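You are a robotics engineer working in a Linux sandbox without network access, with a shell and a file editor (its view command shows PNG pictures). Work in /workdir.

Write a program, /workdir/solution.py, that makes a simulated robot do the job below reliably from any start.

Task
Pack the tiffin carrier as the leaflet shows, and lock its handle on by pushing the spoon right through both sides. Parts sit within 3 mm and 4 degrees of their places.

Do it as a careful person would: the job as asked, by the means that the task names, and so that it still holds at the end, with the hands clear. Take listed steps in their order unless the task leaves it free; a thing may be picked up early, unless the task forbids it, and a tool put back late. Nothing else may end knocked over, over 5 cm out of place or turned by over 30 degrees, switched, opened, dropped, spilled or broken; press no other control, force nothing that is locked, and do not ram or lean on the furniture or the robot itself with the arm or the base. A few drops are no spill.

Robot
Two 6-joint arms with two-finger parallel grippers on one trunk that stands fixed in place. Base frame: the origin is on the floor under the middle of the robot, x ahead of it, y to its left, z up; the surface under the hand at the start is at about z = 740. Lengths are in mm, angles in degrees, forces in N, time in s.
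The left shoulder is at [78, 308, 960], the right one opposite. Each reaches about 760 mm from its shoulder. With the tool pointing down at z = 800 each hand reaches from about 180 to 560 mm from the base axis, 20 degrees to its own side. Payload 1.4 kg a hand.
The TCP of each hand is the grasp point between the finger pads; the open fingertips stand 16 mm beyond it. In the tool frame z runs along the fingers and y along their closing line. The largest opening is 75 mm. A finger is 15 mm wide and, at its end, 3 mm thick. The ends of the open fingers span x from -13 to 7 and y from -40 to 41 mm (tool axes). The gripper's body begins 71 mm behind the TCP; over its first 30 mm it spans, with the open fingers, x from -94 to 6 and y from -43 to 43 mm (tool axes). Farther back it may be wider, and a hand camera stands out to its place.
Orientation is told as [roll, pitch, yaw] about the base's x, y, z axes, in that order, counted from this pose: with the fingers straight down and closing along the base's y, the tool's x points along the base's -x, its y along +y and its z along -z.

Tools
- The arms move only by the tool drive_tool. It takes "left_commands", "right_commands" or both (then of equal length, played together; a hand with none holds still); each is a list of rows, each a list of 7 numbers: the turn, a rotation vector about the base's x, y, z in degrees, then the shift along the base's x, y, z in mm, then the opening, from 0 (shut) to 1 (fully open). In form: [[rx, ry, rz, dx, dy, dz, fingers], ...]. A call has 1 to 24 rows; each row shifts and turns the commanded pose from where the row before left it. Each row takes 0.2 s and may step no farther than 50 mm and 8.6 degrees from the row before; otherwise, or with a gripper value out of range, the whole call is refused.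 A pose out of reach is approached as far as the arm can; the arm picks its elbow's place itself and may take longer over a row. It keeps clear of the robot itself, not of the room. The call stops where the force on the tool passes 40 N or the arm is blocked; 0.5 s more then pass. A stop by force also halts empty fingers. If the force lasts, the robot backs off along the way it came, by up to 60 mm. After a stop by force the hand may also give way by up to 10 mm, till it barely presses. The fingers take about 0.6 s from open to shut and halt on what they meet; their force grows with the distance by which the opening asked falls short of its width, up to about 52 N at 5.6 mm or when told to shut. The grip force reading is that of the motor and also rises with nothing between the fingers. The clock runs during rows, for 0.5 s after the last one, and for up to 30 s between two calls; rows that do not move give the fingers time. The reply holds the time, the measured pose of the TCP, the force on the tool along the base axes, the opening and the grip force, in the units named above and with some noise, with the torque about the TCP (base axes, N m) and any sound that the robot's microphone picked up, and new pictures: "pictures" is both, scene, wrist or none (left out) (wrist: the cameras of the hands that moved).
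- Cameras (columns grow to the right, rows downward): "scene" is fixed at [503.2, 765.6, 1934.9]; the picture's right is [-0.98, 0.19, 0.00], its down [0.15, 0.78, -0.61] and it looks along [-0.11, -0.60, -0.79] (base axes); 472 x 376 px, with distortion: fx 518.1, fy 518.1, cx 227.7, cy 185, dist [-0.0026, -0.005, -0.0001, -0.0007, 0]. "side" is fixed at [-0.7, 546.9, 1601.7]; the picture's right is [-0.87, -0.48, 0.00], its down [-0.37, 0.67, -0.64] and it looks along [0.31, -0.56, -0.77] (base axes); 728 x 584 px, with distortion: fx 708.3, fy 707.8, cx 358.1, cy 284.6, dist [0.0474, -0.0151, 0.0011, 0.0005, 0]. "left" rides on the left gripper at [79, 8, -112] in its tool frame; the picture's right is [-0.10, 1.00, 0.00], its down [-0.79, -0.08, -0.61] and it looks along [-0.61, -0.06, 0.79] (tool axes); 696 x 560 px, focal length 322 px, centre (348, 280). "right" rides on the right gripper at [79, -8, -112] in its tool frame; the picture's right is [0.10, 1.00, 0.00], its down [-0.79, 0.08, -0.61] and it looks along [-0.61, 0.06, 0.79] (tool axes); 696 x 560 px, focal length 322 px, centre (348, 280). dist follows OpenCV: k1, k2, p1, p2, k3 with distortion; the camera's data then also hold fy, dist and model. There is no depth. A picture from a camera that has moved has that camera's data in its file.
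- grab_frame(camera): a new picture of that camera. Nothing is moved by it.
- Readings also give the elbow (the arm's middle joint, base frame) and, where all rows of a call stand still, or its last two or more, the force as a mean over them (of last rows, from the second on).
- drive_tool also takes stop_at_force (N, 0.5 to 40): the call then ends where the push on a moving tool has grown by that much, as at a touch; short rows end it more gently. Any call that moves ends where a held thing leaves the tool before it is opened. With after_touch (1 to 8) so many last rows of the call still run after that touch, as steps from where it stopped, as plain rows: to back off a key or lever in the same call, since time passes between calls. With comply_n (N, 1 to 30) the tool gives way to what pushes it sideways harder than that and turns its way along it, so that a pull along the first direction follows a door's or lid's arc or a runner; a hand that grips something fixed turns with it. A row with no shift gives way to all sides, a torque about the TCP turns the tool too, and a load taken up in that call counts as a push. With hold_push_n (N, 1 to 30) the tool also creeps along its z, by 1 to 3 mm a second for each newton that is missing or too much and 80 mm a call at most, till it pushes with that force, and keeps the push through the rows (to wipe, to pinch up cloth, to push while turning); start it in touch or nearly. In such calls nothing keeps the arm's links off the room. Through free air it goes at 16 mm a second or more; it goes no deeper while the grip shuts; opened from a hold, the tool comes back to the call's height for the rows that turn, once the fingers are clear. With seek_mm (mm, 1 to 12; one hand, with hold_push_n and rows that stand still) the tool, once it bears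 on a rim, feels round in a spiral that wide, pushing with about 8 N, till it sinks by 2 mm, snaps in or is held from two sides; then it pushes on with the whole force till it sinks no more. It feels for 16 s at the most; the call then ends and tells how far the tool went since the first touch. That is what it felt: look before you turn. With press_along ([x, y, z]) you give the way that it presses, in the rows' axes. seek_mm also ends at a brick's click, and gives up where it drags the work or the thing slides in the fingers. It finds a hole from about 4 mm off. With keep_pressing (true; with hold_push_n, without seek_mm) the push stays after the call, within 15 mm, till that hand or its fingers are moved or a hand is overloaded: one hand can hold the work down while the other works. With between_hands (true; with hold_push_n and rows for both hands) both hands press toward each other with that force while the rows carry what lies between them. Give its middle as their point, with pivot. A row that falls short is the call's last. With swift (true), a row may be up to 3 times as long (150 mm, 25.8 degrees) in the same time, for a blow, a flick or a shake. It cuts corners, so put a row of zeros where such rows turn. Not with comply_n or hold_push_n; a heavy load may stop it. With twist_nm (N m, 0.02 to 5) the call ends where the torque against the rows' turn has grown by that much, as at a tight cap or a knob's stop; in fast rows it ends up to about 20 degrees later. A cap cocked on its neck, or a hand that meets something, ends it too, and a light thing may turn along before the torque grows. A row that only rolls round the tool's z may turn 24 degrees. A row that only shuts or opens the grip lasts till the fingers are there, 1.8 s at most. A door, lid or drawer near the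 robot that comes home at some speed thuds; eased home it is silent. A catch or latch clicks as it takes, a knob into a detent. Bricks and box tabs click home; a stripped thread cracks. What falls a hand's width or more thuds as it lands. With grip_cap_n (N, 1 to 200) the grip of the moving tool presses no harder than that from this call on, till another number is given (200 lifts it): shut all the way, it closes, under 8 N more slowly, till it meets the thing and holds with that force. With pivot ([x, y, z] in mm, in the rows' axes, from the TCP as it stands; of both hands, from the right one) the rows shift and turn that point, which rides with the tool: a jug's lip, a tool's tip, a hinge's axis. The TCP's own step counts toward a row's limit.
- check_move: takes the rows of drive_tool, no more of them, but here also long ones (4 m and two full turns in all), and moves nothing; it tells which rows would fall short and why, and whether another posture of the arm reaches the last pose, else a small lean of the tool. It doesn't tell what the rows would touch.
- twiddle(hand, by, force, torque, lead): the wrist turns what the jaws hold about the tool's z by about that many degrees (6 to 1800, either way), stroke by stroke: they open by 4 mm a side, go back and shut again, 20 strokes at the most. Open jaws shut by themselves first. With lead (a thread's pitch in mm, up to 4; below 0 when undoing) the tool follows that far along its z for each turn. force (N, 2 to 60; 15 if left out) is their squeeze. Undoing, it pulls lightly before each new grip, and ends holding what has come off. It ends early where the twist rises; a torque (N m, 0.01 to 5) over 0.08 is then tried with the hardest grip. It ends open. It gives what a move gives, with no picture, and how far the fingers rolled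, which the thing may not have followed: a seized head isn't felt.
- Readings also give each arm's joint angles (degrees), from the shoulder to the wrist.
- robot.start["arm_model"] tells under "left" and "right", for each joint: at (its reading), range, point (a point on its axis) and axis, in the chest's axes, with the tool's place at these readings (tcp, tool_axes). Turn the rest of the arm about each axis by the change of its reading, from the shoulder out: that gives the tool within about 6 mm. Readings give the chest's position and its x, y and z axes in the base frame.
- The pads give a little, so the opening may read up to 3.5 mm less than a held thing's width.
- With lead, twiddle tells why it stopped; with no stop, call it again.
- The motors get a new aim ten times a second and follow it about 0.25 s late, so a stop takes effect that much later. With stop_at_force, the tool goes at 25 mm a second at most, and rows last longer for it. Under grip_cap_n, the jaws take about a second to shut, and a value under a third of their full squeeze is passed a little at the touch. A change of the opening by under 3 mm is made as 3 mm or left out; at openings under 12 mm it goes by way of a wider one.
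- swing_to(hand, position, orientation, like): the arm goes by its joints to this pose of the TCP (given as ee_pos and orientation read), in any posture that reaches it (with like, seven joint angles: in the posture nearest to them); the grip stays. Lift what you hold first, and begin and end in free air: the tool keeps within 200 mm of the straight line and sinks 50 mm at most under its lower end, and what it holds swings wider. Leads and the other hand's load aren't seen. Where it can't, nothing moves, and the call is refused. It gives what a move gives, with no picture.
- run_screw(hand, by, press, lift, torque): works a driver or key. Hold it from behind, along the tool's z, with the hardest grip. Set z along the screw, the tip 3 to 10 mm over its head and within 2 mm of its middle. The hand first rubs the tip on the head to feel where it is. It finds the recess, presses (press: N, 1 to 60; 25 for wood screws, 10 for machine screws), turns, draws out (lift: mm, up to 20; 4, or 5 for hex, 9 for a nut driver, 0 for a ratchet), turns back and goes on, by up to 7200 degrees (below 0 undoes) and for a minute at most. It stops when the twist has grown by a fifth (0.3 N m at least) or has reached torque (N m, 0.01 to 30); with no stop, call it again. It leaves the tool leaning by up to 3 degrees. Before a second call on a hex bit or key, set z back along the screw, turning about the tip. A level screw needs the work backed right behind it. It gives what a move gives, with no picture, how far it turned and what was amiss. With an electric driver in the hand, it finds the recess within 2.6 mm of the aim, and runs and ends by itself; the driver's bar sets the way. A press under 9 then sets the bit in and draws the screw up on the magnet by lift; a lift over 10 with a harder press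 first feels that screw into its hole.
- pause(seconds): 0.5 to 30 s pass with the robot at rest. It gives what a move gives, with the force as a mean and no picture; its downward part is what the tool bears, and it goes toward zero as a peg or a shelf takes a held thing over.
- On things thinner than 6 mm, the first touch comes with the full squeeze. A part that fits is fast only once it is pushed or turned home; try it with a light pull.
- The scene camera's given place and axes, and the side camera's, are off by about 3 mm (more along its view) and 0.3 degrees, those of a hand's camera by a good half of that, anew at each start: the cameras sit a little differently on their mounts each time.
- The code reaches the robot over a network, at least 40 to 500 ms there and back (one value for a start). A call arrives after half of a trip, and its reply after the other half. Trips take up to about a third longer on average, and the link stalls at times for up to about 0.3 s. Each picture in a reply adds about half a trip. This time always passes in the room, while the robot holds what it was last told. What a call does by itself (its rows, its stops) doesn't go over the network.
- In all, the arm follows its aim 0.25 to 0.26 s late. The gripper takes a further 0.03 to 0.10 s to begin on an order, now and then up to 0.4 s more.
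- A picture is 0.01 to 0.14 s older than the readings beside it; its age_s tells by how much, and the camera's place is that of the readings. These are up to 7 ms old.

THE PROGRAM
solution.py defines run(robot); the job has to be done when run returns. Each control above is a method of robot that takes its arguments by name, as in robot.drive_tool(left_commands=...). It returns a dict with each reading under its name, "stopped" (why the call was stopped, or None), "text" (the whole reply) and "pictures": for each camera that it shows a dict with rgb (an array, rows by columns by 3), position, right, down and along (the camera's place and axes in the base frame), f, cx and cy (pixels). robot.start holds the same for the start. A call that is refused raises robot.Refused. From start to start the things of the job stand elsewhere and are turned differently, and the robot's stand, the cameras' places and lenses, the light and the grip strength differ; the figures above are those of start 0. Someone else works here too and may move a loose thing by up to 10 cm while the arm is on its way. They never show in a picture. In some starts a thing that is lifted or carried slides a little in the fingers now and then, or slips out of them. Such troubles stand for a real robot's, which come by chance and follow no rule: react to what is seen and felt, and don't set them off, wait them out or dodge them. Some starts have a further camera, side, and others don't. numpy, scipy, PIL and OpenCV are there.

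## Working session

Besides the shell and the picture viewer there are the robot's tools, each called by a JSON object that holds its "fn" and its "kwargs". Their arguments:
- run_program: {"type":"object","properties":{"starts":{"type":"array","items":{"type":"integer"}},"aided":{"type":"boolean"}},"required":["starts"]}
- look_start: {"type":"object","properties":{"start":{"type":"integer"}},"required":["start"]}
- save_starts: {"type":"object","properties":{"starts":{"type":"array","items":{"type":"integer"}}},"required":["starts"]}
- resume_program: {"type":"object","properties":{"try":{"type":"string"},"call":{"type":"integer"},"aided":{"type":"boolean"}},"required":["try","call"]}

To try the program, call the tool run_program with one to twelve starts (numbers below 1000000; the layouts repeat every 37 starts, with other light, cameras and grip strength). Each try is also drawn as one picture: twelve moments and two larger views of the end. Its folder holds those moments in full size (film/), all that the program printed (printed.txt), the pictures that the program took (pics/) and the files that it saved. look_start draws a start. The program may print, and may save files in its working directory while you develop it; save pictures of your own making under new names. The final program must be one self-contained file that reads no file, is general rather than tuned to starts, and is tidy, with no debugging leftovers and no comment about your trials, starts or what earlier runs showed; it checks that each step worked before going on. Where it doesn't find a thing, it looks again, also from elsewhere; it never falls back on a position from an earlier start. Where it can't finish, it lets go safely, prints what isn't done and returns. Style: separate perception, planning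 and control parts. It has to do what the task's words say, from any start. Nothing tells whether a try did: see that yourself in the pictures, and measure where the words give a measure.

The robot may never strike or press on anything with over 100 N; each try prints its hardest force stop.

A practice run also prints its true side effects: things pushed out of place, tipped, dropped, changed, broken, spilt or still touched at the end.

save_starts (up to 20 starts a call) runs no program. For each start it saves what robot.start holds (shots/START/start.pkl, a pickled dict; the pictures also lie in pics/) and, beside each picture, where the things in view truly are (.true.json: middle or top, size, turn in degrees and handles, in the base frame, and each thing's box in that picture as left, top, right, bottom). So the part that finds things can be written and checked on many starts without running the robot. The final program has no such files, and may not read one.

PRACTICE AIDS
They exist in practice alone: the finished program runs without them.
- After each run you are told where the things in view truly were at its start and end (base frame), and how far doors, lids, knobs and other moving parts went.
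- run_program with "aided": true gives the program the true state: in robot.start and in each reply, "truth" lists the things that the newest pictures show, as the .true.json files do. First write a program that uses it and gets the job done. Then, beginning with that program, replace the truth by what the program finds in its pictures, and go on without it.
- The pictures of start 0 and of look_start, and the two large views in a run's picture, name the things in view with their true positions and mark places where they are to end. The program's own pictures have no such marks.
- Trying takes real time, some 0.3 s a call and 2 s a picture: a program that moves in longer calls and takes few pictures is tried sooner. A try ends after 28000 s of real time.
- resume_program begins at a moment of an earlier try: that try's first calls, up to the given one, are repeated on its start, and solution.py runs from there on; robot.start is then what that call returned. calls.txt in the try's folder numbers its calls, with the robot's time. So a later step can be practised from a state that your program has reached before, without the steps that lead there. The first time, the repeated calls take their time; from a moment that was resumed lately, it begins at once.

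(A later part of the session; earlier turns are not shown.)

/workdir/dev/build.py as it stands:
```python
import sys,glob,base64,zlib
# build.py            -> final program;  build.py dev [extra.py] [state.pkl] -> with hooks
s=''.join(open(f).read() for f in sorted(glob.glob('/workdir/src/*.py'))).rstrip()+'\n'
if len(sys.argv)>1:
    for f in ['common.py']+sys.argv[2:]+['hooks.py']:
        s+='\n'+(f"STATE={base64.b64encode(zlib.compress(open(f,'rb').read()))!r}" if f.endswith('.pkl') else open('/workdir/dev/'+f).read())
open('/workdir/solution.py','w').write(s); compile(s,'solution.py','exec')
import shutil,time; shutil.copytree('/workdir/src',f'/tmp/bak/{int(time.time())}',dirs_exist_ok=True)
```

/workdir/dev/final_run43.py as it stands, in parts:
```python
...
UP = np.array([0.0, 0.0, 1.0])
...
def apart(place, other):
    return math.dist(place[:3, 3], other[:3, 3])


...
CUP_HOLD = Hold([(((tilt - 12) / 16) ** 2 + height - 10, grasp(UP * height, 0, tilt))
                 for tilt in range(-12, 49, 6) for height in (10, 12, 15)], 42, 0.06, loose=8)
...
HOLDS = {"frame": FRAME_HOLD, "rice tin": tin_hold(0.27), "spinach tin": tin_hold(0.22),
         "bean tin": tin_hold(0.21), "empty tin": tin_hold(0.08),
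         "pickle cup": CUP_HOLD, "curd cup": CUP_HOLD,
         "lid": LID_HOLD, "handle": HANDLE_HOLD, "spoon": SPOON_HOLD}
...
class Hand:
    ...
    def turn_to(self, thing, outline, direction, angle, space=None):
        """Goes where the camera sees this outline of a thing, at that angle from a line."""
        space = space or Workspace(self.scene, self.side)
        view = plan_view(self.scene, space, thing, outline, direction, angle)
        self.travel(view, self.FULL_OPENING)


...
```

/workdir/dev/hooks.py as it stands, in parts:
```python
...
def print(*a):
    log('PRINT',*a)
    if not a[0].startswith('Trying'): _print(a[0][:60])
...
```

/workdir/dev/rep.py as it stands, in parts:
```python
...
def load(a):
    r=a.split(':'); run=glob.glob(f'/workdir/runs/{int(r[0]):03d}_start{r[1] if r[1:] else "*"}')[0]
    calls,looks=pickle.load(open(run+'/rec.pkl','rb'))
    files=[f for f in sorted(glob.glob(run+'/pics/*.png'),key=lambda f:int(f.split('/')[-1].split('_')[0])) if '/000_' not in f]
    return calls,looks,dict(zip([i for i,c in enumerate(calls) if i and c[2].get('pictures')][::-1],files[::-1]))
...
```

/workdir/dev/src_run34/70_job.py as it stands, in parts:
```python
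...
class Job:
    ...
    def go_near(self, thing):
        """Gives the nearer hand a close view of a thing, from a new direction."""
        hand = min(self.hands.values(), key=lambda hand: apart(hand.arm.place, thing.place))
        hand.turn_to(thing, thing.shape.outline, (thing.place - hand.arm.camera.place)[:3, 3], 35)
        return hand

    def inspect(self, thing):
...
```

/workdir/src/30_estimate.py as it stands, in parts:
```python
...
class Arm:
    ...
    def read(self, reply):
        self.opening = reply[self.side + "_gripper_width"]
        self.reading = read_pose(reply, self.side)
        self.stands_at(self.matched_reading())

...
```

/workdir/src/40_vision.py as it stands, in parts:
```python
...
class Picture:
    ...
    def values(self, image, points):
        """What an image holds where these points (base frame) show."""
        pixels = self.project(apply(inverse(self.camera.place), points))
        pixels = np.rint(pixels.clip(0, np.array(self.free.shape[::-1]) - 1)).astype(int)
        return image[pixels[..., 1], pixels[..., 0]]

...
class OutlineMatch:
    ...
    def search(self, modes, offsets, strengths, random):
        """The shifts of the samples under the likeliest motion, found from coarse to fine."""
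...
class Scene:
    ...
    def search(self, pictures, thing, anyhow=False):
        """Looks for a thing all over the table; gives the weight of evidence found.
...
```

{"fn": "run_program", "kwargs": {"starts": [197,198,199,200,201,202,203,204,205,206,207,208]}}

```text
start 197: the program ran to its end; ended at 941 s after 463 calls; force stops 0; side effects: none; picture: runs/043_start197/film.png
truly, at the start (base frame, mm): tiffin frame middle [395.0, -39.0, 846.0], turned 92.0 degrees; rice tin middle [262.0, 229.0, 762.0], turned 47.0 degrees; spinach tin middle [246.0, -114.0, 762.0], turned 161.0 degrees; bean tin middle [495.0, 141.0, 762.0], turned 19.0 degrees; empty tin middle [492.0, -306.0, 762.0], turned -118.0 degrees; curd cup middle [241.0, -235.0, 753.0], turned -9.0 degrees; pickle cup middle [341.0, -288.0, 753.0], turned -104.0 degrees; tiffin lid middle [253.0, 56.0, 753.0], turned -20.0 degrees; tiffin handle middle [454.0, 273.0, 774.0], turned -8.0 degrees; locking spoon middle [534.0, -110.0, 760.0], turned -85.0 degrees; spoon rest middle [533.0, -98.0, 750.0], turned -85.0 degrees; tiffin leaflet middle [683.0, -76.0, 873.0], turned -91.0 degrees
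truly, at the end (base frame, mm): tiffin frame middle [397.0, -39.0, 846.0], turned 64.0 degrees; rice tin middle [397.0, -39.0, 770.0], turned -143.0 degrees; spinach tin middle [397.0, -39.0, 809.0], turned -134.0 degrees; bean tin middle [397.0, -40.0, 848.0], turned -26.0 degrees; empty tin middle [397.0, -39.0, 887.0], turned -78.0 degrees; curd cup middle [407.0, -16.0, 885.0], turned -36.0 degrees; pickle cup middle [387.0, -60.0, 885.0], turned -39.0 degrees; tiffin lid middle [397.0, -40.0, 917.0], turned -81.0 degrees; tiffin handle middle [398.0, -39.0, 954.0], turned 64.0 degrees; locking spoon middle [390.0, -54.0, 931.0], turned -117.0 degrees; spoon rest middle [533.0, -98.0, 750.0], turned -85.0 degrees
The carrier is packed and its handle is locked on.

start 198: the program ran to its end; ended at 1221 s after 566 calls; force stops 0; side effects: none; picture: runs/043_start198/film.png
truly, at the start (base frame, mm): tiffin frame middle [411.0, -29.0, 846.0], turned 164.0 degrees; rice tin middle [252.0, 247.0, 762.0], turned -9.0 degrees; spinach tin middle [444.0, -325.0, 762.0], turned -152.0 degrees; bean tin middle [401.0, 180.0, 762.0], turned -100.0 degrees; empty tin middle [384.0, -179.0, 762.0], turned -91.0 degrees; curd cup middle [232.0, -37.0, 753.0], turned -32.0 degrees; pickle cup middle [311.0, -279.0, 753.0], turned -144.0 degrees; tiffin lid middle [242.0, 110.0, 753.0], turned -97.0 degrees; tiffin handle middle [576.0, 234.0, 774.0], turned 22.0 degrees; locking spoon middle [523.0, -113.0, 760.0], turned -86.0 degrees; spoon rest middle [522.0, -100.0, 750.0], turned -86.0 degrees; tiffin leaflet middle [667.0, -64.0, 873.0], turned -92.0 degrees
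truly, at the end (base frame, mm): tiffin frame middle [397.0, -26.0, 846.0], turned -116.0 degrees; rice tin middle [397.0, -25.0, 770.0], turned 5.0 degrees; spinach tin middle [397.0, -25.0, 809.0], turned -96.0 degrees; bean tin middle [398.0, -25.0, 848.0], turned 175.0 degrees; empty tin middle [397.0, -25.0, 887.0], turned -111.0 degrees; curd cup middle [407.0, -4.0, 885.0], turned -27.0 degrees; pickle cup middle [387.0, -48.0, 885.0], turned -10.0 degrees; tiffin lid middle [398.0, -25.0, 917.0], turned -143.0 degrees; tiffin handle middle [398.0, -25.0, 954.0], turned 64.0 degrees; locking spoon middle [390.0, -40.0, 931.0], turned -116.0 degrees; spoon rest middle [522.0, -100.0, 750.0], turned -86.0 degrees
Trying again: the right hand is held back by something.
The carrier is packed and its handle is locked on.

start 199: the program ran to its end; ended at 1127 s after 472 calls; force stops 0; side effects: none; picture: runs/043_start199/film.png
truly, at the start (base frame, mm): tiffin frame middle [502.0, -61.0, 846.0], turned -99.0 degrees; rice tin middle [393.0, 194.0, 762.0], turned -80.0 degrees; spinach tin middle [350.0, -113.0, 762.0], turned -75.0 degrees; bean tin middle [530.0, 111.0, 762.0], turned -90.0 degrees; empty tin middle [519.0, -229.0, 762.0], turned 17.0 degrees; curd cup middle [452.0, -407.0, 753.0], turned -172.0 degrees; pickle cup middle [368.0, -269.0, 753.0], turned -47.0 degrees; tiffin lid middle [352.0, 52.0, 753.0], turned 175.0 degrees; tiffin handle middle [570.0, 223.0, 774.0], turned -11.0 degrees; locking spoon middle [620.0, -177.0, 760.0], turned -90.0 degrees; spoon rest middle [620.0, -165.0, 750.0], turned -90.0 degrees
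truly, at the end (base frame, mm): tiffin frame middle [411.0, -88.0, 846.0], turned -127.0 degrees; rice tin middle [412.0, -88.0, 770.0], turned 156.0 degrees; spinach tin middle [411.0, -88.0, 809.0], turned -51.0 degrees; bean tin middle [411.0, -88.0, 848.0], turned -133.0 degrees; empty tin middle [411.0, -88.0, 887.0], turned 37.0 degrees; curd cup middle [425.0, -70.0, 885.0], turned -43.0 degrees; pickle cup middle [398.0, -107.0, 885.0], turned -3.0 degrees; tiffin lid middle [411.0, -87.0, 917.0], turned 159.0 degrees; tiffin handle middle [412.0, -87.0, 954.0], turned 53.0 degrees; locking spoon middle [402.0, -102.0, 931.0], turned -127.0 degrees
The carrier is packed and its handle is locked on.

start 200: the program ran to its end; ended at 839 s after 429 calls; force stops 0; side effects: none; picture: runs/043_start200/film.png
truly, at the start (base frame, mm): tiffin frame middle [514.0, -91.0, 846.0], turned -91.0 degrees; rice tin middle [377.0, 125.0, 762.0], turned 39.0 degrees; spinach tin middle [375.0, -238.0, 762.0], turned 68.0 degrees; bean tin middle [535.0, 40.0, 762.0], turned -90.0 degrees; empty tin middle [523.0, -245.0, 762.0], turned -90.0 degrees; curd cup middle [391.0, -450.0, 753.0], turned 132.0 degrees; pickle cup middle [355.0, -359.0, 753.0], turned -82.0 degrees; tiffin lid middle [363.0, -39.0, 753.0], turned 29.0 degrees; tiffin handle middle [591.0, 155.0, 774.0], turned 175.0 degrees; locking spoon middle [620.0, -286.0, 760.0], turned -87.0 degrees; spoon rest middle [619.0, -274.0, 750.0], turned -87.0 degrees
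truly, at the end (base frame, mm): tiffin frame middle [470.0, -117.0, 846.0], turned -132.0 degrees; rice tin middle [470.0, -117.0, 770.0], turned -2.0 degrees; spinach tin middle [471.0, -116.0, 809.0], turned 46.0 degrees; bean tin middle [471.0, -116.0, 848.0], turned -108.0 degrees; empty tin middle [471.0, -116.0, 887.0], turned -41.0 degrees; pickle cup middle [455.0, -135.0, 885.0], turned -25.0 degrees; tiffin lid middle [472.0, -116.0, 917.0], turned 6.0 degrees; tiffin handle middle [471.0, -117.0, 954.0], turned -133.0 degrees; locking spoon middle [458.0, -130.0, 931.0], turned -133.0 degrees; spoon rest middle [619.0, -274.0, 750.0], turned -87.0 degrees
Trying again: the right hand lost its hold.
The carrier is packed and its handle is locked on.

start 201: the program ran to its end; ended at 824 s after 442 calls; force stops 0; side effects: none; picture: runs/043_start201/film.png
truly, at the start (base frame, mm): tiffin frame middle [453.0, -72.0, 846.0], turned -95.0 degrees; rice tin middle [405.0, 139.0, 762.0], turned 177.0 degrees; spinach tin middle [294.0, -209.0, 762.0], turned -95.0 degrees; bean tin middle [542.0, 97.0, 762.0], turned -166.0 degrees; empty tin middle [432.0, -241.0, 762.0], turned 92.0 degrees; curd cup middle [538.0, -376.0, 753.0], turned 142.0 degrees; pickle cup middle [379.0, -394.0, 753.0], turned -77.0 degrees; tiffin lid middle [311.0, -49.0, 753.0], turned 91.0 degrees; tiffin handle middle [562.0, 202.0, 774.0], turned -9.0 degrees; locking spoon middle [555.0, -110.0, 760.0], turned -90.0 degrees; spoon rest middle [555.0, -98.0, 750.0], turned -90.0 degrees
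truly, at the end (base frame, mm): tiffin frame middle [437.0, -87.0, 846.0], turned -124.0 degrees; rice tin middle [436.0, -86.0, 770.0], turned 154.0 degrees; spinach tin middle [437.0, -86.0, 809.0], turned -109.0 degrees; bean tin middle [437.0, -85.0, 848.0], turned 175.0 degrees; empty tin middle [437.0, -86.0, 887.0], turned 72.0 degrees; curd cup middle [449.0, -68.0, 885.0], turned -162.0 degrees; pickle cup middle [422.0, -107.0, 885.0], turned -11.0 degrees; tiffin lid middle [438.0, -87.0, 917.0], turned 57.0 degrees; tiffin handle middle [437.0, -87.0, 954.0], turned 56.0 degrees; locking spoon middle [427.0, -99.0, 931.0], turned -124.0 degrees; spoon rest middle [555.0, -98.0, 750.0], turned -90.0 degrees
Trying again: the pickle cup is not where it was.
The carrier is packed and its handle is locked on.

start 202: the program ran to its end; ended at 763 s after 411 calls; force stops 0; side effects: none; picture: runs/043_start202/film.png
truly, at the start (base frame, mm): tiffin frame middle [398.0, -142.0, 846.0], turned 99.0 degrees; rice tin middle [242.0, 148.0, 762.0], turned -91.0 degrees; spinach tin middle [238.0, -213.0, 762.0], turned 154.0 degrees; bean tin middle [485.0, 54.0, 762.0], turned -7.0 degrees; empty tin middle [409.0, -286.0, 762.0], turned -96.0 degrees; curd cup middle [530.0, -421.0, 753.0], turned 15.0 degrees; pickle cup middle [335.0, -465.0, 753.0], turned 49.0 degrees; tiffin lid middle [249.0, -65.0, 753.0], turned -92.0 degrees; tiffin handle middle [365.0, 76.0, 774.0], turned -106.0 degrees; locking spoon middle [510.0, -230.0, 760.0], turned -90.0 degrees; spoon rest middle [510.0, -218.0, 750.0], turned -90.0 degrees; tiffin leaflet middle [672.0, -82.0, 873.0], turned -90.0 degrees
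truly, at the end (base frame, mm): tiffin frame middle [397.0, -144.0, 846.0], turned 47.0 degrees; rice tin middle [397.0, -144.0, 770.0], turned -112.0 degrees; spinach tin middle [398.0, -144.0, 809.0], turned -168.0 degrees; bean tin middle [398.0, -144.0, 848.0], turned 27.0 degrees; empty tin middle [398.0, -144.0, 887.0], turned -73.0 degrees; curd cup middle [413.0, -127.0, 885.0], turned 73.0 degrees; pickle cup middle [380.0, -162.0, 885.0], turned 147.0 degrees; tiffin lid middle [398.0, -144.0, 917.0], turned -165.0 degrees; tiffin handle middle [398.0, -143.0, 954.0], turned -134.0 degrees; locking spoon middle [386.0, -155.0, 931.0], turned -133.0 degrees; spoon rest middle [510.0, -218.0, 750.0], turned -90.0 degrees
The carrier is packed and its handle is locked on.

start 203: the program ran to its end; ended at 1019 s after 465 calls; force stops 0; side effects: none; picture: runs/043_start203/film.png
truly, at the start (base frame, mm): tiffin frame middle [402.0, -17.0, 846.0], turned -92.0 degrees; rice tin middle [269.0, 224.0, 762.0], turned -7.0 degrees; spinach tin middle [256.0, -87.0, 762.0], turned 167.0 degrees; bean tin middle [400.0, 178.0, 762.0], turned -91.0 degrees; empty tin middle [404.0, -175.0, 762.0], turned -85.0 degrees; curd cup middle [244.0, -310.0, 753.0], turned 171.0 degrees; pickle cup middle [490.0, -307.0, 753.0], turned 75.0 degrees; tiffin lid middle [264.0, 71.0, 753.0], turned 98.0 degrees; tiffin handle middle [656.0, 233.0, 774.0], turned 151.0 degrees; locking spoon middle [529.0, -135.0, 760.0], turned -92.0 degrees; spoon rest middle [529.0, -123.0, 750.0], turned -92.0 degrees; tiffin leaflet middle [675.0, -85.0, 873.0], turned -89.0 degrees
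truly, at the end (base frame, mm): tiffin frame middle [401.0, -17.0, 846.0], turned -91.0 degrees; rice tin middle [401.0, -17.0, 770.0], turned -67.0 degrees; spinach tin middle [401.0, -16.0, 809.0], turned -102.0 degrees; bean tin middle [402.0, -16.0, 848.0], turned -137.0 degrees; empty tin middle [402.0, -15.0, 887.0], turned -76.0 degrees; curd cup middle [402.0, 8.0, 885.0], turned -10.0 degrees; tiffin lid middle [402.0, -16.0, 917.0], turned 66.0 degrees; tiffin handle middle [402.0, -16.0, 954.0], turned 89.0 degrees; locking spoon middle [403.0, -34.0, 931.0], turned -91.0 degrees; spoon rest middle [529.0, -123.0, 750.0], turned -92.0 degrees
The carrier is packed and its handle is locked on.

start 204: the program ran to its end; ended at 1113 s after 511 calls; force stops 0; side effects: none; picture: runs/043_start204/film.png
truly, at the start (base frame, mm): tiffin frame middle [502.0, -17.0, 846.0], turned -99.0 degrees; rice tin middle [367.0, 237.0, 762.0], turned -73.0 degrees; spinach tin middle [346.0, -198.0, 762.0], turned 3.0 degrees; bean tin middle [546.0, 149.0, 762.0], turned -75.0 degrees; empty tin middle [503.0, -205.0, 762.0], turned -142.0 degrees; curd cup middle [410.0, -329.0, 753.0], turned 32.0 degrees; pickle cup middle [383.0, -35.0, 753.0], turned -176.0 degrees; tiffin lid middle [344.0, 83.0, 753.0], turned -90.0 degrees; tiffin handle middle [647.0, 241.0, 774.0], turned 89.0 degrees; locking spoon middle [639.0, -145.0, 760.0], turned -93.0 degrees; spoon rest middle [640.0, -132.0, 750.0], turned -93.0 degrees
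truly, at the end (base frame, mm): tiffin frame middle [427.0, -60.0, 846.0], turned -125.0 degrees; rice tin middle [427.0, -59.0, 770.0], turned 143.0 degrees; spinach tin middle [427.0, -60.0, 809.0], turned -20.0 degrees; bean tin middle [427.0, -60.0, 848.0], turned -110.0 degrees; empty tin middle [427.0, -59.0, 887.0], turned -172.0 degrees; curd cup middle [440.0, -39.0, 885.0], turned 148.0 degrees; pickle cup middle [413.0, -78.0, 885.0], turned 110.0 degrees; tiffin lid middle [427.0, -60.0, 917.0], turned -105.0 degrees; tiffin handle middle [427.0, -59.0, 954.0], turned -125.0 degrees; locking spoon middle [417.0, -74.0, 931.0], turned -126.0 degrees
The carrier is packed and its handle is locked on.

start 205: the program ran to its end; ended at 1224 s after 555 calls; force stops 0; side effects: none; picture: runs/043_start205/film.png
truly, at the start (base frame, mm): tiffin frame middle [415.0, -154.0, 846.0], turned -96.0 degrees; rice tin middle [438.0, 28.0, 762.0], turned -92.0 degrees; spinach tin middle [274.0, -187.0, 762.0], turned -96.0 degrees; bean tin middle [256.0, 117.0, 762.0], turned 90.0 degrees; empty tin middle [229.0, -354.0, 762.0], turned 106.0 degrees; curd cup middle [462.0, -436.0, 753.0], turned -172.0 degrees; pickle cup middle [344.0, -347.0, 753.0], turned 121.0 degrees; tiffin lid middle [259.0, -28.0, 753.0], turned -95.0 degrees; tiffin handle middle [427.0, 144.0, 774.0], turned -8.0 degrees; locking spoon middle [517.0, -288.0, 760.0], turned -93.0 degrees; spoon rest middle [517.0, -276.0, 750.0], turned -93.0 degrees; tiffin leaflet middle [668.0, -170.0, 873.0], turned -88.0 degrees
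truly, at the end (base frame, mm): tiffin frame middle [418.0, -151.0, 846.0], turned -132.0 degrees; rice tin middle [418.0, -151.0, 770.0], turned -70.0 degrees; spinach tin middle [418.0, -151.0, 809.0], turned -57.0 degrees; bean tin middle [418.0, -150.0, 848.0], turned 2.0 degrees; empty tin middle [418.0, -151.0, 887.0], turned -84.0 degrees; curd cup middle [432.0, -135.0, 885.0], turned -62.0 degrees; pickle cup middle [401.0, -170.0, 885.0], turned -177.0 degrees; tiffin lid middle [418.0, -152.0, 917.0], turned -167.0 degrees; tiffin handle middle [419.0, -150.0, 954.0], turned 48.0 degrees; locking spoon middle [406.0, -164.0, 931.0], turned -131.0 degrees; spoon rest middle [517.0, -276.0, 750.0], turned -93.0 degrees
Trying again: the right hand lost its hold.
Trying again: the bean tin is not where it was.
Trying again: the handle is not where it was.
Trying again: the right hand lost its hold.
The carrier is packed and its handle is locked on.

start 206: the program ran to its end; ended at 1031 s after 427 calls; force stops 0; side effects: none; picture: runs/043_start206/film.png
truly, at the start (base frame, mm): tiffin frame middle [438.0, -68.0, 846.0], turned -85.0 degrees; rice tin middle [343.0, 180.0, 762.0], turned -118.0 degrees; spinach tin middle [299.0, -205.0, 762.0], turned 179.0 degrees; bean tin middle [520.0, 89.0, 762.0], turned 105.0 degrees; empty tin middle [443.0, -308.0, 762.0], turned 15.0 degrees; curd cup middle [317.0, -305.0, 753.0], turned -2.0 degrees; pickle cup middle [266.0, -379.0, 753.0], turned 92.0 degrees; tiffin lid middle [277.0, -15.0, 753.0], turned 50.0 degrees; tiffin handle middle [536.0, 217.0, 774.0], turned 19.0 degrees; locking spoon middle [556.0, -127.0, 760.0], turned -90.0 degrees; spoon rest middle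 [556.0, -114.0, 750.0], turned -90.0 degrees
truly, at the end (base frame, mm): tiffin frame middle [424.0, -65.0, 846.0], turned -124.0 degrees; rice tin middle [424.0, -64.0, 770.0], turned 109.0 degrees; spinach tin middle [423.0, -64.0, 809.0], turned 175.0 degrees; bean tin middle [424.0, -65.0, 848.0], turned 95.0 degrees; empty tin middle [424.0, -64.0, 887.0], turned 76.0 degrees; curd cup middle [437.0, -45.0, 885.0], turned 125.0 degrees; pickle cup middle [410.0, -84.0, 885.0], turned -123.0 degrees; tiffin lid middle [424.0, -65.0, 917.0], turned 11.0 degrees; tiffin handle middle [424.0, -64.0, 954.0], turned 56.0 degrees; locking spoon middle [414.0, -80.0, 931.0], turned -125.0 degrees; spoon rest middle [556.0, -114.0, 750.0], turned -90.0 degrees
The carrier is packed and its handle is locked on.

start 207: the program ran to its end; ended at 852 s after 400 calls; force stops 0; side effects: none; picture: runs/043_start207/film.png
truly, at the start (base frame, mm): tiffin frame middle [510.0, -121.0, 846.0], turned -104.0 degrees; rice tin middle [358.0, 117.0, 762.0], turned 119.0 degrees; spinach tin middle [361.0, -214.0, 762.0], turned -178.0 degrees; bean tin middle [582.0, 33.0, 762.0], turned -79.0 degrees; empty tin middle [517.0, -270.0, 762.0], turned -100.0 degrees; curd cup middle [632.0, -387.0, 753.0], turned -27.0 degrees; pickle cup middle [484.0, -450.0, 753.0], turned -132.0 degrees; tiffin lid middle [343.0, -34.0, 753.0], turned -2.0 degrees; tiffin handle middle [512.0, 161.0, 774.0], turned -6.0 degrees; locking spoon middle [620.0, -213.0, 760.0], turned -89.0 degrees; spoon rest middle [620.0, -201.0, 750.0], turned -89.0 degrees
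truly, at the end (base frame, mm): tiffin frame middle [450.0, -118.0, 846.0], turned -133.0 degrees; rice tin middle [450.0, -118.0, 770.0], turned 36.0 degrees; spinach tin middle [451.0, -119.0, 809.0], turned -150.0 degrees; bean tin middle [451.0, -118.0, 848.0], turned -96.0 degrees; empty tin middle [451.0, -118.0, 887.0], turned -77.0 degrees; curd cup middle [466.0, -100.0, 885.0], turned 34.0 degrees; pickle cup middle [433.0, -136.0, 885.0], turned -85.0 degrees; tiffin lid middle [450.0, -118.0, 917.0], turned -19.0 degrees; tiffin handle middle [451.0, -118.0, 954.0], turned 47.0 degrees; locking spoon middle [439.0, -131.0, 931.0], turned -133.0 degrees
The carrier is packed and its handle is locked on.

start 208: the program ran to its end; ended at 968 s after 432 calls; force stops 0; side effects: none; picture: runs/043_start208/film.png
truly, at the start (base frame, mm): tiffin frame middle [500.0, -12.0, 846.0], turned -77.0 degrees; rice tin middle [363.0, 152.0, 762.0], turned 80.0 degrees; spinach tin middle [468.0, -323.0, 762.0], turned 77.0 degrees; bean tin middle [520.0, 175.0, 762.0], turned 8.0 degrees; empty tin middle [476.0, -167.0, 762.0], turned -97.0 degrees; curd cup middle [355.0, -26.0, 753.0], turned 167.0 degrees; pickle cup middle [341.0, -321.0, 753.0], turned 132.0 degrees; tiffin lid middle [336.0, -162.0, 753.0], turned -170.0 degrees; tiffin handle middle [614.0, 103.0, 774.0], turned -89.0 degrees; locking spoon middle [637.0, -142.0, 760.0], turned -95.0 degrees
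truly, at the end (base frame, mm): tiffin frame middle [410.0, -58.0, 846.0], turned -124.0 degrees; rice tin middle [410.0, -59.0, 770.0], turned 2.0 degrees; spinach tin middle [410.0, -59.0, 809.0], turned 123.0 degrees; bean tin middle [411.0, -58.0, 848.0], turned -42.0 degrees; empty tin middle [411.0, -58.0, 887.0], turned -51.0 degrees; curd cup middle [423.0, -40.0, 885.0], turned 124.0 degrees; pickle cup middle [397.0, -78.0, 885.0], turned -171.0 degrees; tiffin lid middle [411.0, -58.0, 917.0], turned 176.0 degrees; tiffin handle middle [412.0, -58.0, 954.0], turned -124.0 degrees; locking spoon middle [401.0, -73.0, 931.0], turned -125.0 degrees
The carrier is packed and its handle is locked on.
```

```bash
cd /workdir && cp -r src dev/src_run43 && cat > dev/cupbias2.py <<'E'
import glob,re,numpy as np,collections,pickle
np.set_printoptions(precision=2,suppress=True)
R=collections.defaultdict(list); V=lambda s:np.array(s.split(),float)
for r in sorted(glob.glob('/workdir/runs/0*_start*/log.txt')):
    if int(r.split('/')[-2][:3])<21: continue
    looks={l['n']:l for l in pickle.load(open(r.replace('log.txt','rec.pkl'),'rb'))[1]}; last={}
    for l in open(r):
        m=re.search(r'(pickle|curd c) est \[(.*?)\] tilt [\d.]+( true \[(.*?)\])?',l)
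        if 'fingers' in l and ' 50 ->' in l and 'cur' in last: last['held']=last['cur']
        if not m: continue
        last['cur']=V(m[2])
        if 'SITS' in l and 'held' in last:
            k=looks[int(l.split()[0])]; n='pickle cup' if m[1]=='pickle' else 'curd cup'
            d=k['cam'][:3,3]-k['things'][n][:3,3]-[0,0,25]; el=np.degrees(np.arcsin(d[2]/np.linalg.norm(d)))
            R[m[1],int(el//15*15),'sit-held'].append((V(m[2])-last['held'])[:2])
            if m[4]: R[m[1],int(el//15*15),'est-true'].append((V(m[2])-V(m[4]))[:2]); R[m[1],0,'held-true'].append((last['held']-V(m[4]))[:2])
for k in sorted(R): v=np.array(R[k]); print(k,len(v),np.median(v,0),1.48*np.median(abs(v-np.median(v,0)),0))
E
python3 dev/cupbias2.py
```

```text
Traceback (most recent call last):
  File "/workdir/dev/cupbias2.py", line 6, in <module>
    looks={l['n']:l for l in pickle.load(open(r.replace('log.txt','rec.pkl'),'rb'))[1]}; last={}
                                         ~~~~^^^^^^^^^^^^^^^^^^^^^^^^^^^^^^^^^^^^^
FileNotFoundError: [Errno 2] No such file or directory: '/workdir/runs/029_start126/rec.pkl'
```

```bash
cd /workdir && sed -i "s/<21: continue/<21 or not glob.glob(r.replace('log.txt','rec.pkl')): continue/" dev/cupbias2.py && python3 dev/cupbias2.py
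```

```text
('curd c', 0, 'held-true') 39 [-0.3  0.3] [0.74 0.44]
('curd c', 15, 'est-true') 16 [-1.3   0.95] [0.44 0.52]
('curd c', 15, 'sit-held') 74 [-0.7  0.5] [0.74 0.3 ]
('curd c', 30, 'est-true') 23 [-0.8  0.7] [0.3  0.59]
('curd c', 30, 'sit-held') 71 [-0.3  0.4] [0.89 0.44]
('pickle', 0, 'held-true') 44 [-0.7  -0.05] [0.59 0.52]
('pickle', 15, 'est-true') 1 [1.5 0.7] [0. 0.]
('pickle', 15, 'sit-held') 16 [1.  0.5] [0.74 0.3 ]
('pickle', 30, 'est-true') 25 [-0.2  0.4] [0.59 0.59]
('pickle', 30, 'sit-held') 84 [0.3 0.5] [0.44 0.3 ]
('pickle', 45, 'est-true') 2 [-0.65  0.95] [0.52 0.07]
('pickle', 45, 'sit-held') 4 [0.15 0.55] [0.22 0.37]
('pickle', 60, 'est-true') 3 [0.6 0.3] [0.  0.3]
('pickle', 60, 'sit-held') 5 [1.5 0.2] [1.04 0.15]
('pickle', 75, 'est-true') 13 [-0.1 -0.2] [0.3  0.59]
('pickle', 75, 'sit-held') 28 [0.7 0. ] [0.59 0.3 ]
```

```bash
cd /workdir && python3 - <<'E'
p='src/70_job.py'; s=open(p).read()
a='''        """Gives the nearer hand a close view of a thing, from a new direction."""
        hand = min(self.hands.values(), key=lambda hand: apart(hand.arm.place, thing.place))
        hand.turn_to(thing, thing.shape.outline, (thing.place - hand.arm.camera.place)[:3, 3], 35)
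        return hand
'''
b='''        """Gives the nearer hand a close view: of a packed cup from above, else from a new side."""
        hand = min(self.hands.values(), key=lambda hand: apart(hand.arm.place, thing.place))
        if thing.parent is self.frame and HOLDS[thing.name] is CUP_HOLD:
            line, angle = UP, 0
        else:
            line, angle = (thing.place - hand.arm.camera.place)[:3, 3], 35
        hand.turn_to(thing, thing.shape.outline, line, angle)
        return hand
'''
assert a in s; open(p,'w').write(s.replace(a,b))
E
awk 'length>100' src/*.py; python3 dev/build.py dev
```

```text
(no output)
```

{"fn": "run_program", "kwargs": {"starts": [209,210,211,212,213,214,215,216,217,218,219,220], "aided": true}}

```text
start 209: the program ran to its end; ended at 1052 s after 493 calls; force stops 0; side effects: none; picture: runs/044_start209/film.png
truly, at the start (base frame, mm): tiffin frame middle [510.0, -62.0, 846.0], turned -80.0 degrees; rice tin middle [366.0, 211.0, 762.0], turned -147.0 degrees; spinach tin middle [391.0, -280.0, 762.0], turned 110.0 degrees; bean tin middle [534.0, 84.0, 762.0], turned -84.0 degrees; empty tin middle [573.0, -373.0, 762.0], turned 21.0 degrees; curd cup middle [518.0, -248.0, 753.0], turned 38.0 degrees; pickle cup middle [403.0, -401.0, 753.0], turned -88.0 degrees; tiffin lid middle [340.0, -23.0, 753.0], turned -90.0 degrees; tiffin handle middle [522.0, 225.0, 774.0], turned 41.0 degrees; locking spoon middle [615.0, -181.0, 760.0], turned -87.0 degrees; spoon rest middle [614.0, -169.0, 750.0], turned -87.0 degrees
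truly, at the end (base frame, mm): tiffin frame middle [450.0, -103.0, 846.0], turned -131.0 degrees; rice tin middle [450.0, -103.0, 770.0], turned 163.0 degrees; spinach tin middle [450.0, -102.0, 809.0], turned -176.0 degrees; bean tin middle [450.0, -103.0, 848.0], turned -111.0 degrees; empty tin middle [449.0, -103.0, 887.0], turned 45.0 degrees; curd cup middle [465.0, -85.0, 885.0], turned 77.0 degrees; pickle cup middle [433.0, -122.0, 885.0], turned -52.0 degrees; tiffin lid middle [450.0, -103.0, 917.0], turned -89.0 degrees; tiffin handle middle [450.0, -102.0, 954.0], turned 48.0 degrees; locking spoon middle [439.0, -114.0, 931.0], turned -131.0 degrees
The carrier is packed and its handle is locked on.

start 210: the program ran to its end; ended at 1044 s after 514 calls; force stops 0; side effects: none; picture: runs/044_start210/film.png
truly, at the start (base frame, mm): tiffin frame middle [455.0, -141.0, 846.0], turned -94.0 degrees; rice tin middle [308.0, 18.0, 762.0], turned -85.0 degrees; spinach tin middle [300.0, -190.0, 762.0], turned 94.0 degrees; bean tin middle [502.0, 4.0, 762.0], turned -78.0 degrees; empty tin middle [453.0, -303.0, 762.0], turned -83.0 degrees; curd cup middle [565.0, -387.0, 753.0], turned 62.0 degrees; pickle cup middle [341.0, -329.0, 753.0], turned -84.0 degrees; tiffin lid middle [476.0, 157.0, 753.0], turned -153.0 degrees; tiffin handle middle [662.0, 177.0, 774.0], turned 162.0 degrees; locking spoon middle [559.0, -189.0, 760.0], turned -84.0 degrees; spoon rest middle [558.0, -176.0, 750.0], turned -84.0 degrees
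truly, at the end (base frame, mm): tiffin frame middle [413.0, -116.0, 846.0], turned -90.0 degrees; rice tin middle [413.0, -117.0, 770.0], turned -96.0 degrees; spinach tin middle [413.0, -116.0, 809.0], turned 154.0 degrees; bean tin middle [413.0, -117.0, 848.0], turned -62.0 degrees; empty tin middle [414.0, -117.0, 887.0], turned -2.0 degrees; curd cup middle [413.0, -93.0, 885.0], turned 164.0 degrees; pickle cup middle [413.0, -139.0, 885.0], turned 17.0 degrees; tiffin lid middle [413.0, -117.0, 917.0], turned 169.0 degrees; tiffin handle middle [413.0, -115.0, 954.0], turned 91.0 degrees; locking spoon middle [414.0, -134.0, 931.0], turned -89.0 degrees; spoon rest middle [558.0, -176.0, 750.0], turned -84.0 degrees
The carrier is packed and its handle is locked on.

start 211: the program ran to its end; ended at 720 s after 365 calls; force stops 0; side effects: none; picture: runs/044_start211/film.png
truly, at the start (base frame, mm): tiffin frame middle [471.0, -133.0, 846.0], turned -92.0 degrees; rice tin middle [305.0, 142.0, 762.0], turned 88.0 degrees; spinach tin middle [259.0, -229.0, 762.0], turned -111.0 degrees; bean tin middle [485.0, 21.0, 762.0], turned -3.0 degrees; empty tin middle [443.0, -329.0, 762.0], turned 152.0 degrees; curd cup middle [331.0, -430.0, 753.0], turned 85.0 degrees; pickle cup middle [429.0, -454.0, 753.0], turned 102.0 degrees; tiffin lid middle [310.0, -45.0, 753.0], turned -112.0 degrees; tiffin handle middle [440.0, 133.0, 774.0], turned -18.0 degrees; locking spoon middle [567.0, -204.0, 760.0], turned -91.0 degrees; spoon rest middle [567.0, -192.0, 750.0], turned -91.0 degrees
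truly, at the end (base frame, mm): tiffin frame middle [439.0, -149.0, 846.0], turned -133.0 degrees; rice tin middle [440.0, -150.0, 770.0], turned 26.0 degrees; spinach tin middle [440.0, -150.0, 809.0], turned -134.0 degrees; bean tin middle [440.0, -149.0, 848.0], turned -17.0 degrees; empty tin middle [440.0, -149.0, 887.0], turned -166.0 degrees; curd cup middle [456.0, -131.0, 885.0], turned -147.0 degrees; pickle cup middle [424.0, -167.0, 885.0], turned 140.0 degrees; tiffin lid middle [440.0, -149.0, 917.0], turned -154.0 degrees; tiffin handle middle [440.0, -149.0, 954.0], turned 47.0 degrees; locking spoon middle [428.0, -162.0, 931.0], turned -133.0 degrees; spoon rest middle [567.0, -192.0, 750.0], turned -91.0 degrees
The carrier is packed and its handle is locked on.

start 212: the program ran to its end; ended at 931 s after 413 calls; force stops 0; side effects: none; picture: runs/044_start212/film.png
truly, at the start (base frame, mm): tiffin frame middle [418.0, -100.0, 846.0], turned -93.0 degrees; rice tin middle [287.0, 131.0, 762.0], turned 74.0 degrees; spinach tin middle [253.0, -217.0, 762.0], turned -87.0 degrees; bean tin middle [466.0, 54.0, 762.0], turned 20.0 degrees; empty tin middle [400.0, -275.0, 762.0], turned -85.0 degrees; curd cup middle [240.0, -352.0, 753.0], turned 68.0 degrees; pickle cup middle [539.0, -362.0, 753.0], turned -96.0 degrees; tiffin lid middle [207.0, -35.0, 753.0], turned 117.0 degrees; tiffin handle middle [500.0, 166.0, 774.0], turned -173.0 degrees; locking spoon middle [536.0, -230.0, 760.0], turned -89.0 degrees; spoon rest middle [536.0, -217.0, 750.0], turned -89.0 degrees; tiffin leaflet middle [681.0, -116.0, 873.0], turned -91.0 degrees
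truly, at the end (base frame, mm): tiffin frame middle [418.0, -99.0, 846.0], turned -93.0 degrees; rice tin middle [419.0, -99.0, 770.0], turned 101.0 degrees; spinach tin middle [419.0, -99.0, 809.0], turned 89.0 degrees; bean tin middle [418.0, -99.0, 848.0], turned 12.0 degrees; empty tin middle [419.0, -99.0, 887.0], turned -63.0 degrees; curd cup middle [420.0, -77.0, 885.0], turned 170.0 degrees; tiffin lid middle [418.0, -99.0, 917.0], turned 105.0 degrees; tiffin handle middle [419.0, -99.0, 954.0], turned 87.0 degrees; locking spoon middle [418.0, -117.0, 931.0], turned -93.0 degrees; spoon rest middle [536.0, -217.0, 750.0], turned -89.0 degrees
The carrier is packed and its handle is locked on.

start 213: the program ran to its end; ended at 1132 s after 461 calls; force stops 0; side effects: none; picture: runs/044_start213/film.png
truly, at the start (base frame, mm): tiffin frame middle [518.0, -86.0, 846.0], turned -97.0 degrees; rice tin middle [366.0, 195.0, 762.0], turned -4.0 degrees; spinach tin middle [345.0, -252.0, 762.0], turned -124.0 degrees; bean tin middle [547.0, 89.0, 762.0], turned 26.0 degrees; empty tin middle [520.0, -256.0, 762.0], turned -87.0 degrees; curd cup middle [387.0, -400.0, 753.0], turned 131.0 degrees; pickle cup middle [511.0, -376.0, 753.0], turned -16.0 degrees; tiffin lid middle [355.0, -75.0, 753.0], turned -127.0 degrees; tiffin handle middle [522.0, 230.0, 774.0], turned 149.0 degrees; locking spoon middle [623.0, -124.0, 760.0], turned -92.0 degrees; spoon rest middle [623.0, -112.0, 750.0], turned -92.0 degrees
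truly, at the end (base frame, mm): tiffin frame middle [426.0, -128.0, 846.0], turned -133.0 degrees; rice tin middle [426.0, -128.0, 770.0], turned -47.0 degrees; spinach tin middle [426.0, -127.0, 809.0], turned -145.0 degrees; bean tin middle [426.0, -127.0, 848.0], turned -11.0 degrees; empty tin middle [427.0, -128.0, 887.0], turned -32.0 degrees; curd cup middle [443.0, -111.0, 885.0], turned -111.0 degrees; pickle cup middle [410.0, -146.0, 885.0], turned 33.0 degrees; tiffin lid middle [426.0, -128.0, 917.0], turned -129.0 degrees; tiffin handle middle [426.0, -127.0, 954.0], turned -133.0 degrees; locking spoon middle [627.0, -156.0, 763.0], turned -73.0 degrees
Stopped: the spoon would not go into its place. Not done: sp

start 214: the program ran to its end; ended at 1068 s after 468 calls; force stops 0; side effects: none; picture: runs/044_start214/film.png
truly, at the start (base frame, mm): tiffin frame middle [403.0, -79.0, 846.0], turned -95.0 degrees; rice tin middle [270.0, 147.0, 762.0], turned -103.0 degrees; spinach tin middle [264.0, -260.0, 762.0], turned 37.0 degrees; bean tin middle [421.0, 140.0, 762.0], turned -116.0 degrees; empty tin middle [421.0, -238.0, 762.0], turned -97.0 degrees; curd cup middle [471.0, -382.0, 753.0], turned -65.0 degrees; pickle cup middle [306.0, -417.0, 753.0], turned -178.0 degrees; tiffin lid middle [227.0, -19.0, 753.0], turned -83.0 degrees; tiffin handle middle [588.0, 186.0, 774.0], turned 7.0 degrees; locking spoon middle [521.0, -133.0, 760.0], turned -89.0 degrees; spoon rest middle [521.0, -120.0, 750.0], turned -89.0 degrees; tiffin leaflet middle [660.0, -127.0, 873.0], turned -89.0 degrees
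truly, at the end (base frame, mm): tiffin frame middle [404.0, -77.0, 846.0], turned -122.0 degrees; rice tin middle [405.0, -77.0, 770.0], turned -109.0 degrees; spinach tin middle [404.0, -77.0, 809.0], turned 173.0 degrees; bean tin middle [404.0, -77.0, 848.0], turned 174.0 degrees; empty tin middle [404.0, -77.0, 887.0], turned -121.0 degrees; curd cup middle [417.0, -58.0, 885.0], turned 46.0 degrees; pickle cup middle [392.0, -98.0, 885.0], turned 77.0 degrees; tiffin lid middle [405.0, -77.0, 917.0], turned 27.0 degrees; tiffin handle middle [405.0, -76.0, 954.0], turned 58.0 degrees; locking spoon middle [395.0, -91.0, 931.0], turned -123.0 degrees; spoon rest middle [521.0, -120.0, 750.0], turned -89.0 degrees
The carrier is packed and its handle is locked on.

start 215: the program ran to its end; ended at 964 s after 379 calls; force stops 0; side effects: none; picture: runs/044_start215/film.png
truly, at the start (base frame, mm): tiffin frame middle [405.0, -101.0, 846.0], turned -88.0 degrees; rice tin middle [279.0, 155.0, 762.0], turned -157.0 degrees; spinach tin middle [240.0, -212.0, 762.0], turned 127.0 degrees; bean tin middle [442.0, 63.0, 762.0], turned -81.0 degrees; empty tin middle [341.0, -426.0, 762.0], turned 167.0 degrees; curd cup middle [397.0, -216.0, 753.0], turned -123.0 degrees; pickle cup middle [223.0, -395.0, 753.0], turned 72.0 degrees; tiffin lid middle [260.0, -18.0, 753.0], turned 103.0 degrees; tiffin handle middle [584.0, 149.0, 774.0], turned 102.0 degrees; locking spoon middle [517.0, -239.0, 760.0], turned -86.0 degrees; spoon rest middle [516.0, -227.0, 750.0], turned -86.0 degrees; tiffin leaflet middle [664.0, -157.0, 873.0], turned -92.0 degrees
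truly, at the end (base frame, mm): tiffin frame middle [404.0, -101.0, 846.0], turned -89.0 degrees; rice tin middle [404.0, -101.0, 770.0], turned -115.0 degrees; spinach tin middle [405.0, -101.0, 809.0], turned -51.0 degrees; bean tin middle [405.0, -102.0, 848.0], turned -99.0 degrees; empty tin middle [405.0, -101.0, 887.0], turned -46.0 degrees; curd cup middle [404.0, -76.0, 885.0], turned -100.0 degrees; pickle cup middle [406.0, -126.0, 885.0], turned 113.0 degrees; tiffin lid middle [404.0, -101.0, 917.0], turned 19.0 degrees; tiffin handle middle [405.0, -101.0, 954.0], turned 91.0 degrees; locking spoon middle [404.0, -119.0, 931.0], turned -88.0 degrees; spoon rest middle [516.0, -227.0, 750.0], turned -86.0 degrees
The carrier is packed and its handle is locked on.

start 216: the program ran to its end; ended at 1177 s after 537 calls; force stops 0; side effects: none; picture: runs/044_start216/film.png
truly, at the start (base frame, mm): tiffin frame middle [460.0, -123.0, 846.0], turned -73.0 degrees; rice tin middle [292.0, 62.0, 762.0], turned -78.0 degrees; spinach tin middle [317.0, -285.0, 762.0], turned -107.0 degrees; bean tin middle [455.0, 40.0, 762.0], turned 102.0 degrees; empty tin middle [474.0, -331.0, 762.0], turned -93.0 degrees; curd cup middle [326.0, -447.0, 753.0], turned 30.0 degrees; pickle cup middle [466.0, -474.0, 753.0], turned 162.0 degrees; tiffin lid middle [312.0, -130.0, 753.0], turned -88.0 degrees; tiffin handle middle [718.0, 96.0, 774.0], turned 134.0 degrees; locking spoon middle [572.0, -249.0, 760.0], turned -87.0 degrees; spoon rest middle [571.0, -237.0, 750.0], turned -87.0 degrees; tiffin leaflet middle [716.0, -210.0, 873.0], turned -87.0 degrees
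truly, at the end (base frame, mm): tiffin frame middle [460.0, -123.0, 846.0], turned -131.0 degrees; rice tin middle [461.0, -123.0, 770.0], turned -89.0 degrees; spinach tin middle [460.0, -123.0, 809.0], turned 19.0 degrees; bean tin middle [461.0, -123.0, 848.0], turned 75.0 degrees; empty tin middle [461.0, -123.0, 887.0], turned -41.0 degrees; curd cup middle [475.0, -106.0, 885.0], turned -180.0 degrees; pickle cup middle [444.0, -141.0, 885.0], turned -174.0 degrees; tiffin lid middle [460.0, -123.0, 917.0], turned -146.0 degrees; tiffin handle middle [461.0, -123.0, 954.0], turned -131.0 degrees; locking spoon middle [450.0, -137.0, 931.0], turned -131.0 degrees; spoon rest middle [571.0, -237.0, 750.0], turned -87.0 degrees
The carrier is packed and its handle is locked on.

start 217: the program ran to its end; ended at 1156 s after 510 calls; force stops 0; side effects: none; picture: runs/044_start217/film.png
truly, at the start (base frame, mm): tiffin frame middle [420.0, -167.0, 846.0], turned 86.0 degrees; rice tin middle [282.0, 155.0, 762.0], turned -142.0 degrees; spinach tin middle [258.0, -252.0, 762.0], turned 166.0 degrees; bean tin middle [447.0, 24.0, 762.0], turned -87.0 degrees; empty tin middle [533.0, -406.0, 762.0], turned 107.0 degrees; curd cup middle [405.0, -300.0, 753.0], turned -13.0 degrees; pickle cup middle [232.0, -128.0, 753.0], turned 72.0 degrees; tiffin lid middle [294.0, -12.0, 753.0], turned -56.0 degrees; tiffin handle middle [506.0, 163.0, 774.0], turned 159.0 degrees; locking spoon middle [522.0, -211.0, 760.0], turned -87.0 degrees; spoon rest middle [522.0, -199.0, 750.0], turned -87.0 degrees; tiffin leaflet middle [666.0, -103.0, 873.0], turned -90.0 degrees
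truly, at the end (base frame, mm): tiffin frame middle [390.0, -215.0, 846.0], turned 45.0 degrees; rice tin middle [390.0, -215.0, 770.0], turned -149.0 degrees; spinach tin middle [390.0, -214.0, 809.0], turned -150.0 degrees; bean tin middle [390.0, -215.0, 848.0], turned -136.0 degrees; empty tin middle [389.0, -215.0, 887.0], turned 133.0 degrees; curd cup middle [405.0, -197.0, 885.0], turned -58.0 degrees; pickle cup middle [371.0, -232.0, 885.0], turned 88.0 degrees; tiffin lid middle [388.0, -214.0, 917.0], turned -107.0 degrees; tiffin handle middle [390.0, -215.0, 954.0], turned -134.0 degrees; locking spoon middle [380.0, -227.0, 931.0], turned -135.0 degrees; spoon rest middle [522.0, -199.0, 750.0], turned -87.0 degrees
The carrier is packed and its handle is locked on.

start 218: the program ran to its end; ended at 908 s after 435 calls; force stops 0; side effects: none; picture: runs/044_start218/film.png
truly, at the start (base frame, mm): tiffin frame middle [476.0, -126.0, 846.0], turned -93.0 degrees; rice tin middle [358.0, 109.0, 762.0], turned -77.0 degrees; spinach tin middle [312.0, -326.0, 762.0], turned 101.0 degrees; bean tin middle [683.0, 86.0, 762.0], turned 119.0 degrees; empty tin middle [466.0, -367.0, 762.0], turned 115.0 degrees; curd cup middle [358.0, -165.0, 753.0], turned -46.0 degrees; pickle cup middle [338.0, -474.0, 753.0], turned 68.0 degrees; tiffin lid middle [322.0, -39.0, 753.0], turned 167.0 degrees; tiffin handle middle [534.0, 128.0, 774.0], turned -106.0 degrees; locking spoon middle [575.0, -224.0, 760.0], turned -91.0 degrees; spoon rest middle [575.0, -212.0, 750.0], turned -91.0 degrees
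truly, at the end (base frame, mm): tiffin frame middle [476.0, -214.0, 846.0], turned -140.0 degrees; rice tin middle [477.0, -215.0, 770.0], turned -23.0 degrees; spinach tin middle [477.0, -216.0, 809.0], turned -120.0 degrees; bean tin middle [477.0, -215.0, 848.0], turned 105.0 degrees; empty tin middle [476.0, -215.0, 887.0], turned 164.0 degrees; curd cup middle [494.0, -199.0, 885.0], turned 33.0 degrees; pickle cup middle [457.0, -231.0, 885.0], turned 160.0 degrees; tiffin lid middle [477.0, -215.0, 917.0], turned 127.0 degrees; tiffin handle middle [477.0, -214.0, 954.0], turned -140.0 degrees; locking spoon middle [464.0, -226.0, 931.0], turned -141.0 degrees; spoon rest middle [575.0, -212.0, 750.0], turned -91.0 degrees
The carrier is packed and its handle is locked on.

start 219: the program ran to its end; ended at 928 s after 441 calls; force stops 0; side effects: none; picture: runs/044_start219/film.png
truly, at the start (base frame, mm): tiffin frame middle [394.0, -3.0, 846.0], turned 162.0 degrees; rice tin middle [280.0, 223.0, 762.0], turned -115.0 degrees; spinach tin middle [316.0, -175.0, 762.0], turned -58.0 degrees; bean tin middle [489.0, 158.0, 762.0], turned -93.0 degrees; empty tin middle [490.0, -302.0, 762.0], turned -9.0 degrees; curd cup middle [194.0, -266.0, 753.0], turned 12.0 degrees; pickle cup middle [382.0, -294.0, 753.0], turned -6.0 degrees; tiffin lid middle [243.0, 21.0, 753.0], turned 10.0 degrees; tiffin handle middle [433.0, 286.0, 774.0], turned -1.0 degrees; locking spoon middle [522.0, -131.0, 760.0], turned -89.0 degrees; spoon rest middle [522.0, -119.0, 750.0], turned -89.0 degrees
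truly, at the end (base frame, mm): tiffin frame middle [379.0, -32.0, 846.0], turned -116.0 degrees; rice tin middle [378.0, -32.0, 770.0], turned -170.0 degrees; spinach tin middle [379.0, -31.0, 809.0], turned -84.0 degrees; bean tin middle [379.0, -31.0, 848.0], turned -141.0 degrees; empty tin middle [379.0, -32.0, 887.0], turned 29.0 degrees; curd cup middle [390.0, -9.0, 885.0], turned -39.0 degrees; pickle cup middle [368.0, -54.0, 885.0], turned 58.0 degrees; tiffin lid middle [380.0, -31.0, 917.0], turned -46.0 degrees; tiffin handle middle [380.0, -31.0, 954.0], turned 64.0 degrees; locking spoon middle [372.0, -47.0, 931.0], turned -115.0 degrees; spoon rest middle [522.0, -119.0, 750.0], turned -89.0 degrees
The carrier is packed and its handle is locked on.

start 220: the program ran to its end; ended at 943 s after 419 calls; force stops 0; side effects: none; picture: runs/044_start220/film.png
truly, at the start (base frame, mm): tiffin frame middle [455.0, -2.0, 846.0], turned -100.0 degrees; rice tin middle [348.0, 209.0, 762.0], turned -128.0 degrees; spinach tin middle [315.0, -135.0, 762.0], turned -90.0 degrees; bean tin middle [515.0, 184.0, 762.0], turned 96.0 degrees; empty tin middle [460.0, -156.0, 762.0], turned 119.0 degrees; curd cup middle [337.0, -264.0, 753.0], turned -176.0 degrees; pickle cup middle [455.0, -304.0, 753.0], turned 119.0 degrees; tiffin lid middle [300.0, 20.0, 753.0], turned 165.0 degrees; tiffin handle middle [567.0, 288.0, 774.0], turned -2.0 degrees; locking spoon middle [587.0, -111.0, 760.0], turned -91.0 degrees; spoon rest middle [588.0, -99.0, 750.0], turned -91.0 degrees; tiffin leaflet middle [730.0, 12.0, 873.0], turned -89.0 degrees
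truly, at the end (base frame, mm): tiffin frame middle [425.0, -30.0, 846.0], turned -125.0 degrees; rice tin middle [425.0, -30.0, 770.0], turned 93.0 degrees; spinach tin middle [425.0, -29.0, 809.0], turned -94.0 degrees; bean tin middle [425.0, -30.0, 848.0], turned 51.0 degrees; empty tin middle [426.0, -30.0, 887.0], turned 159.0 degrees; curd cup middle [439.0, -10.0, 885.0], turned -61.0 degrees; pickle cup middle [412.0, -51.0, 885.0], turned 175.0 degrees; tiffin lid middle [426.0, -29.0, 917.0], turned 140.0 degrees; tiffin handle middle [426.0, -30.0, 954.0], turned 55.0 degrees; locking spoon middle [416.0, -45.0, 931.0], turned -125.0 degrees
The carrier is packed and its handle is locked on.
```

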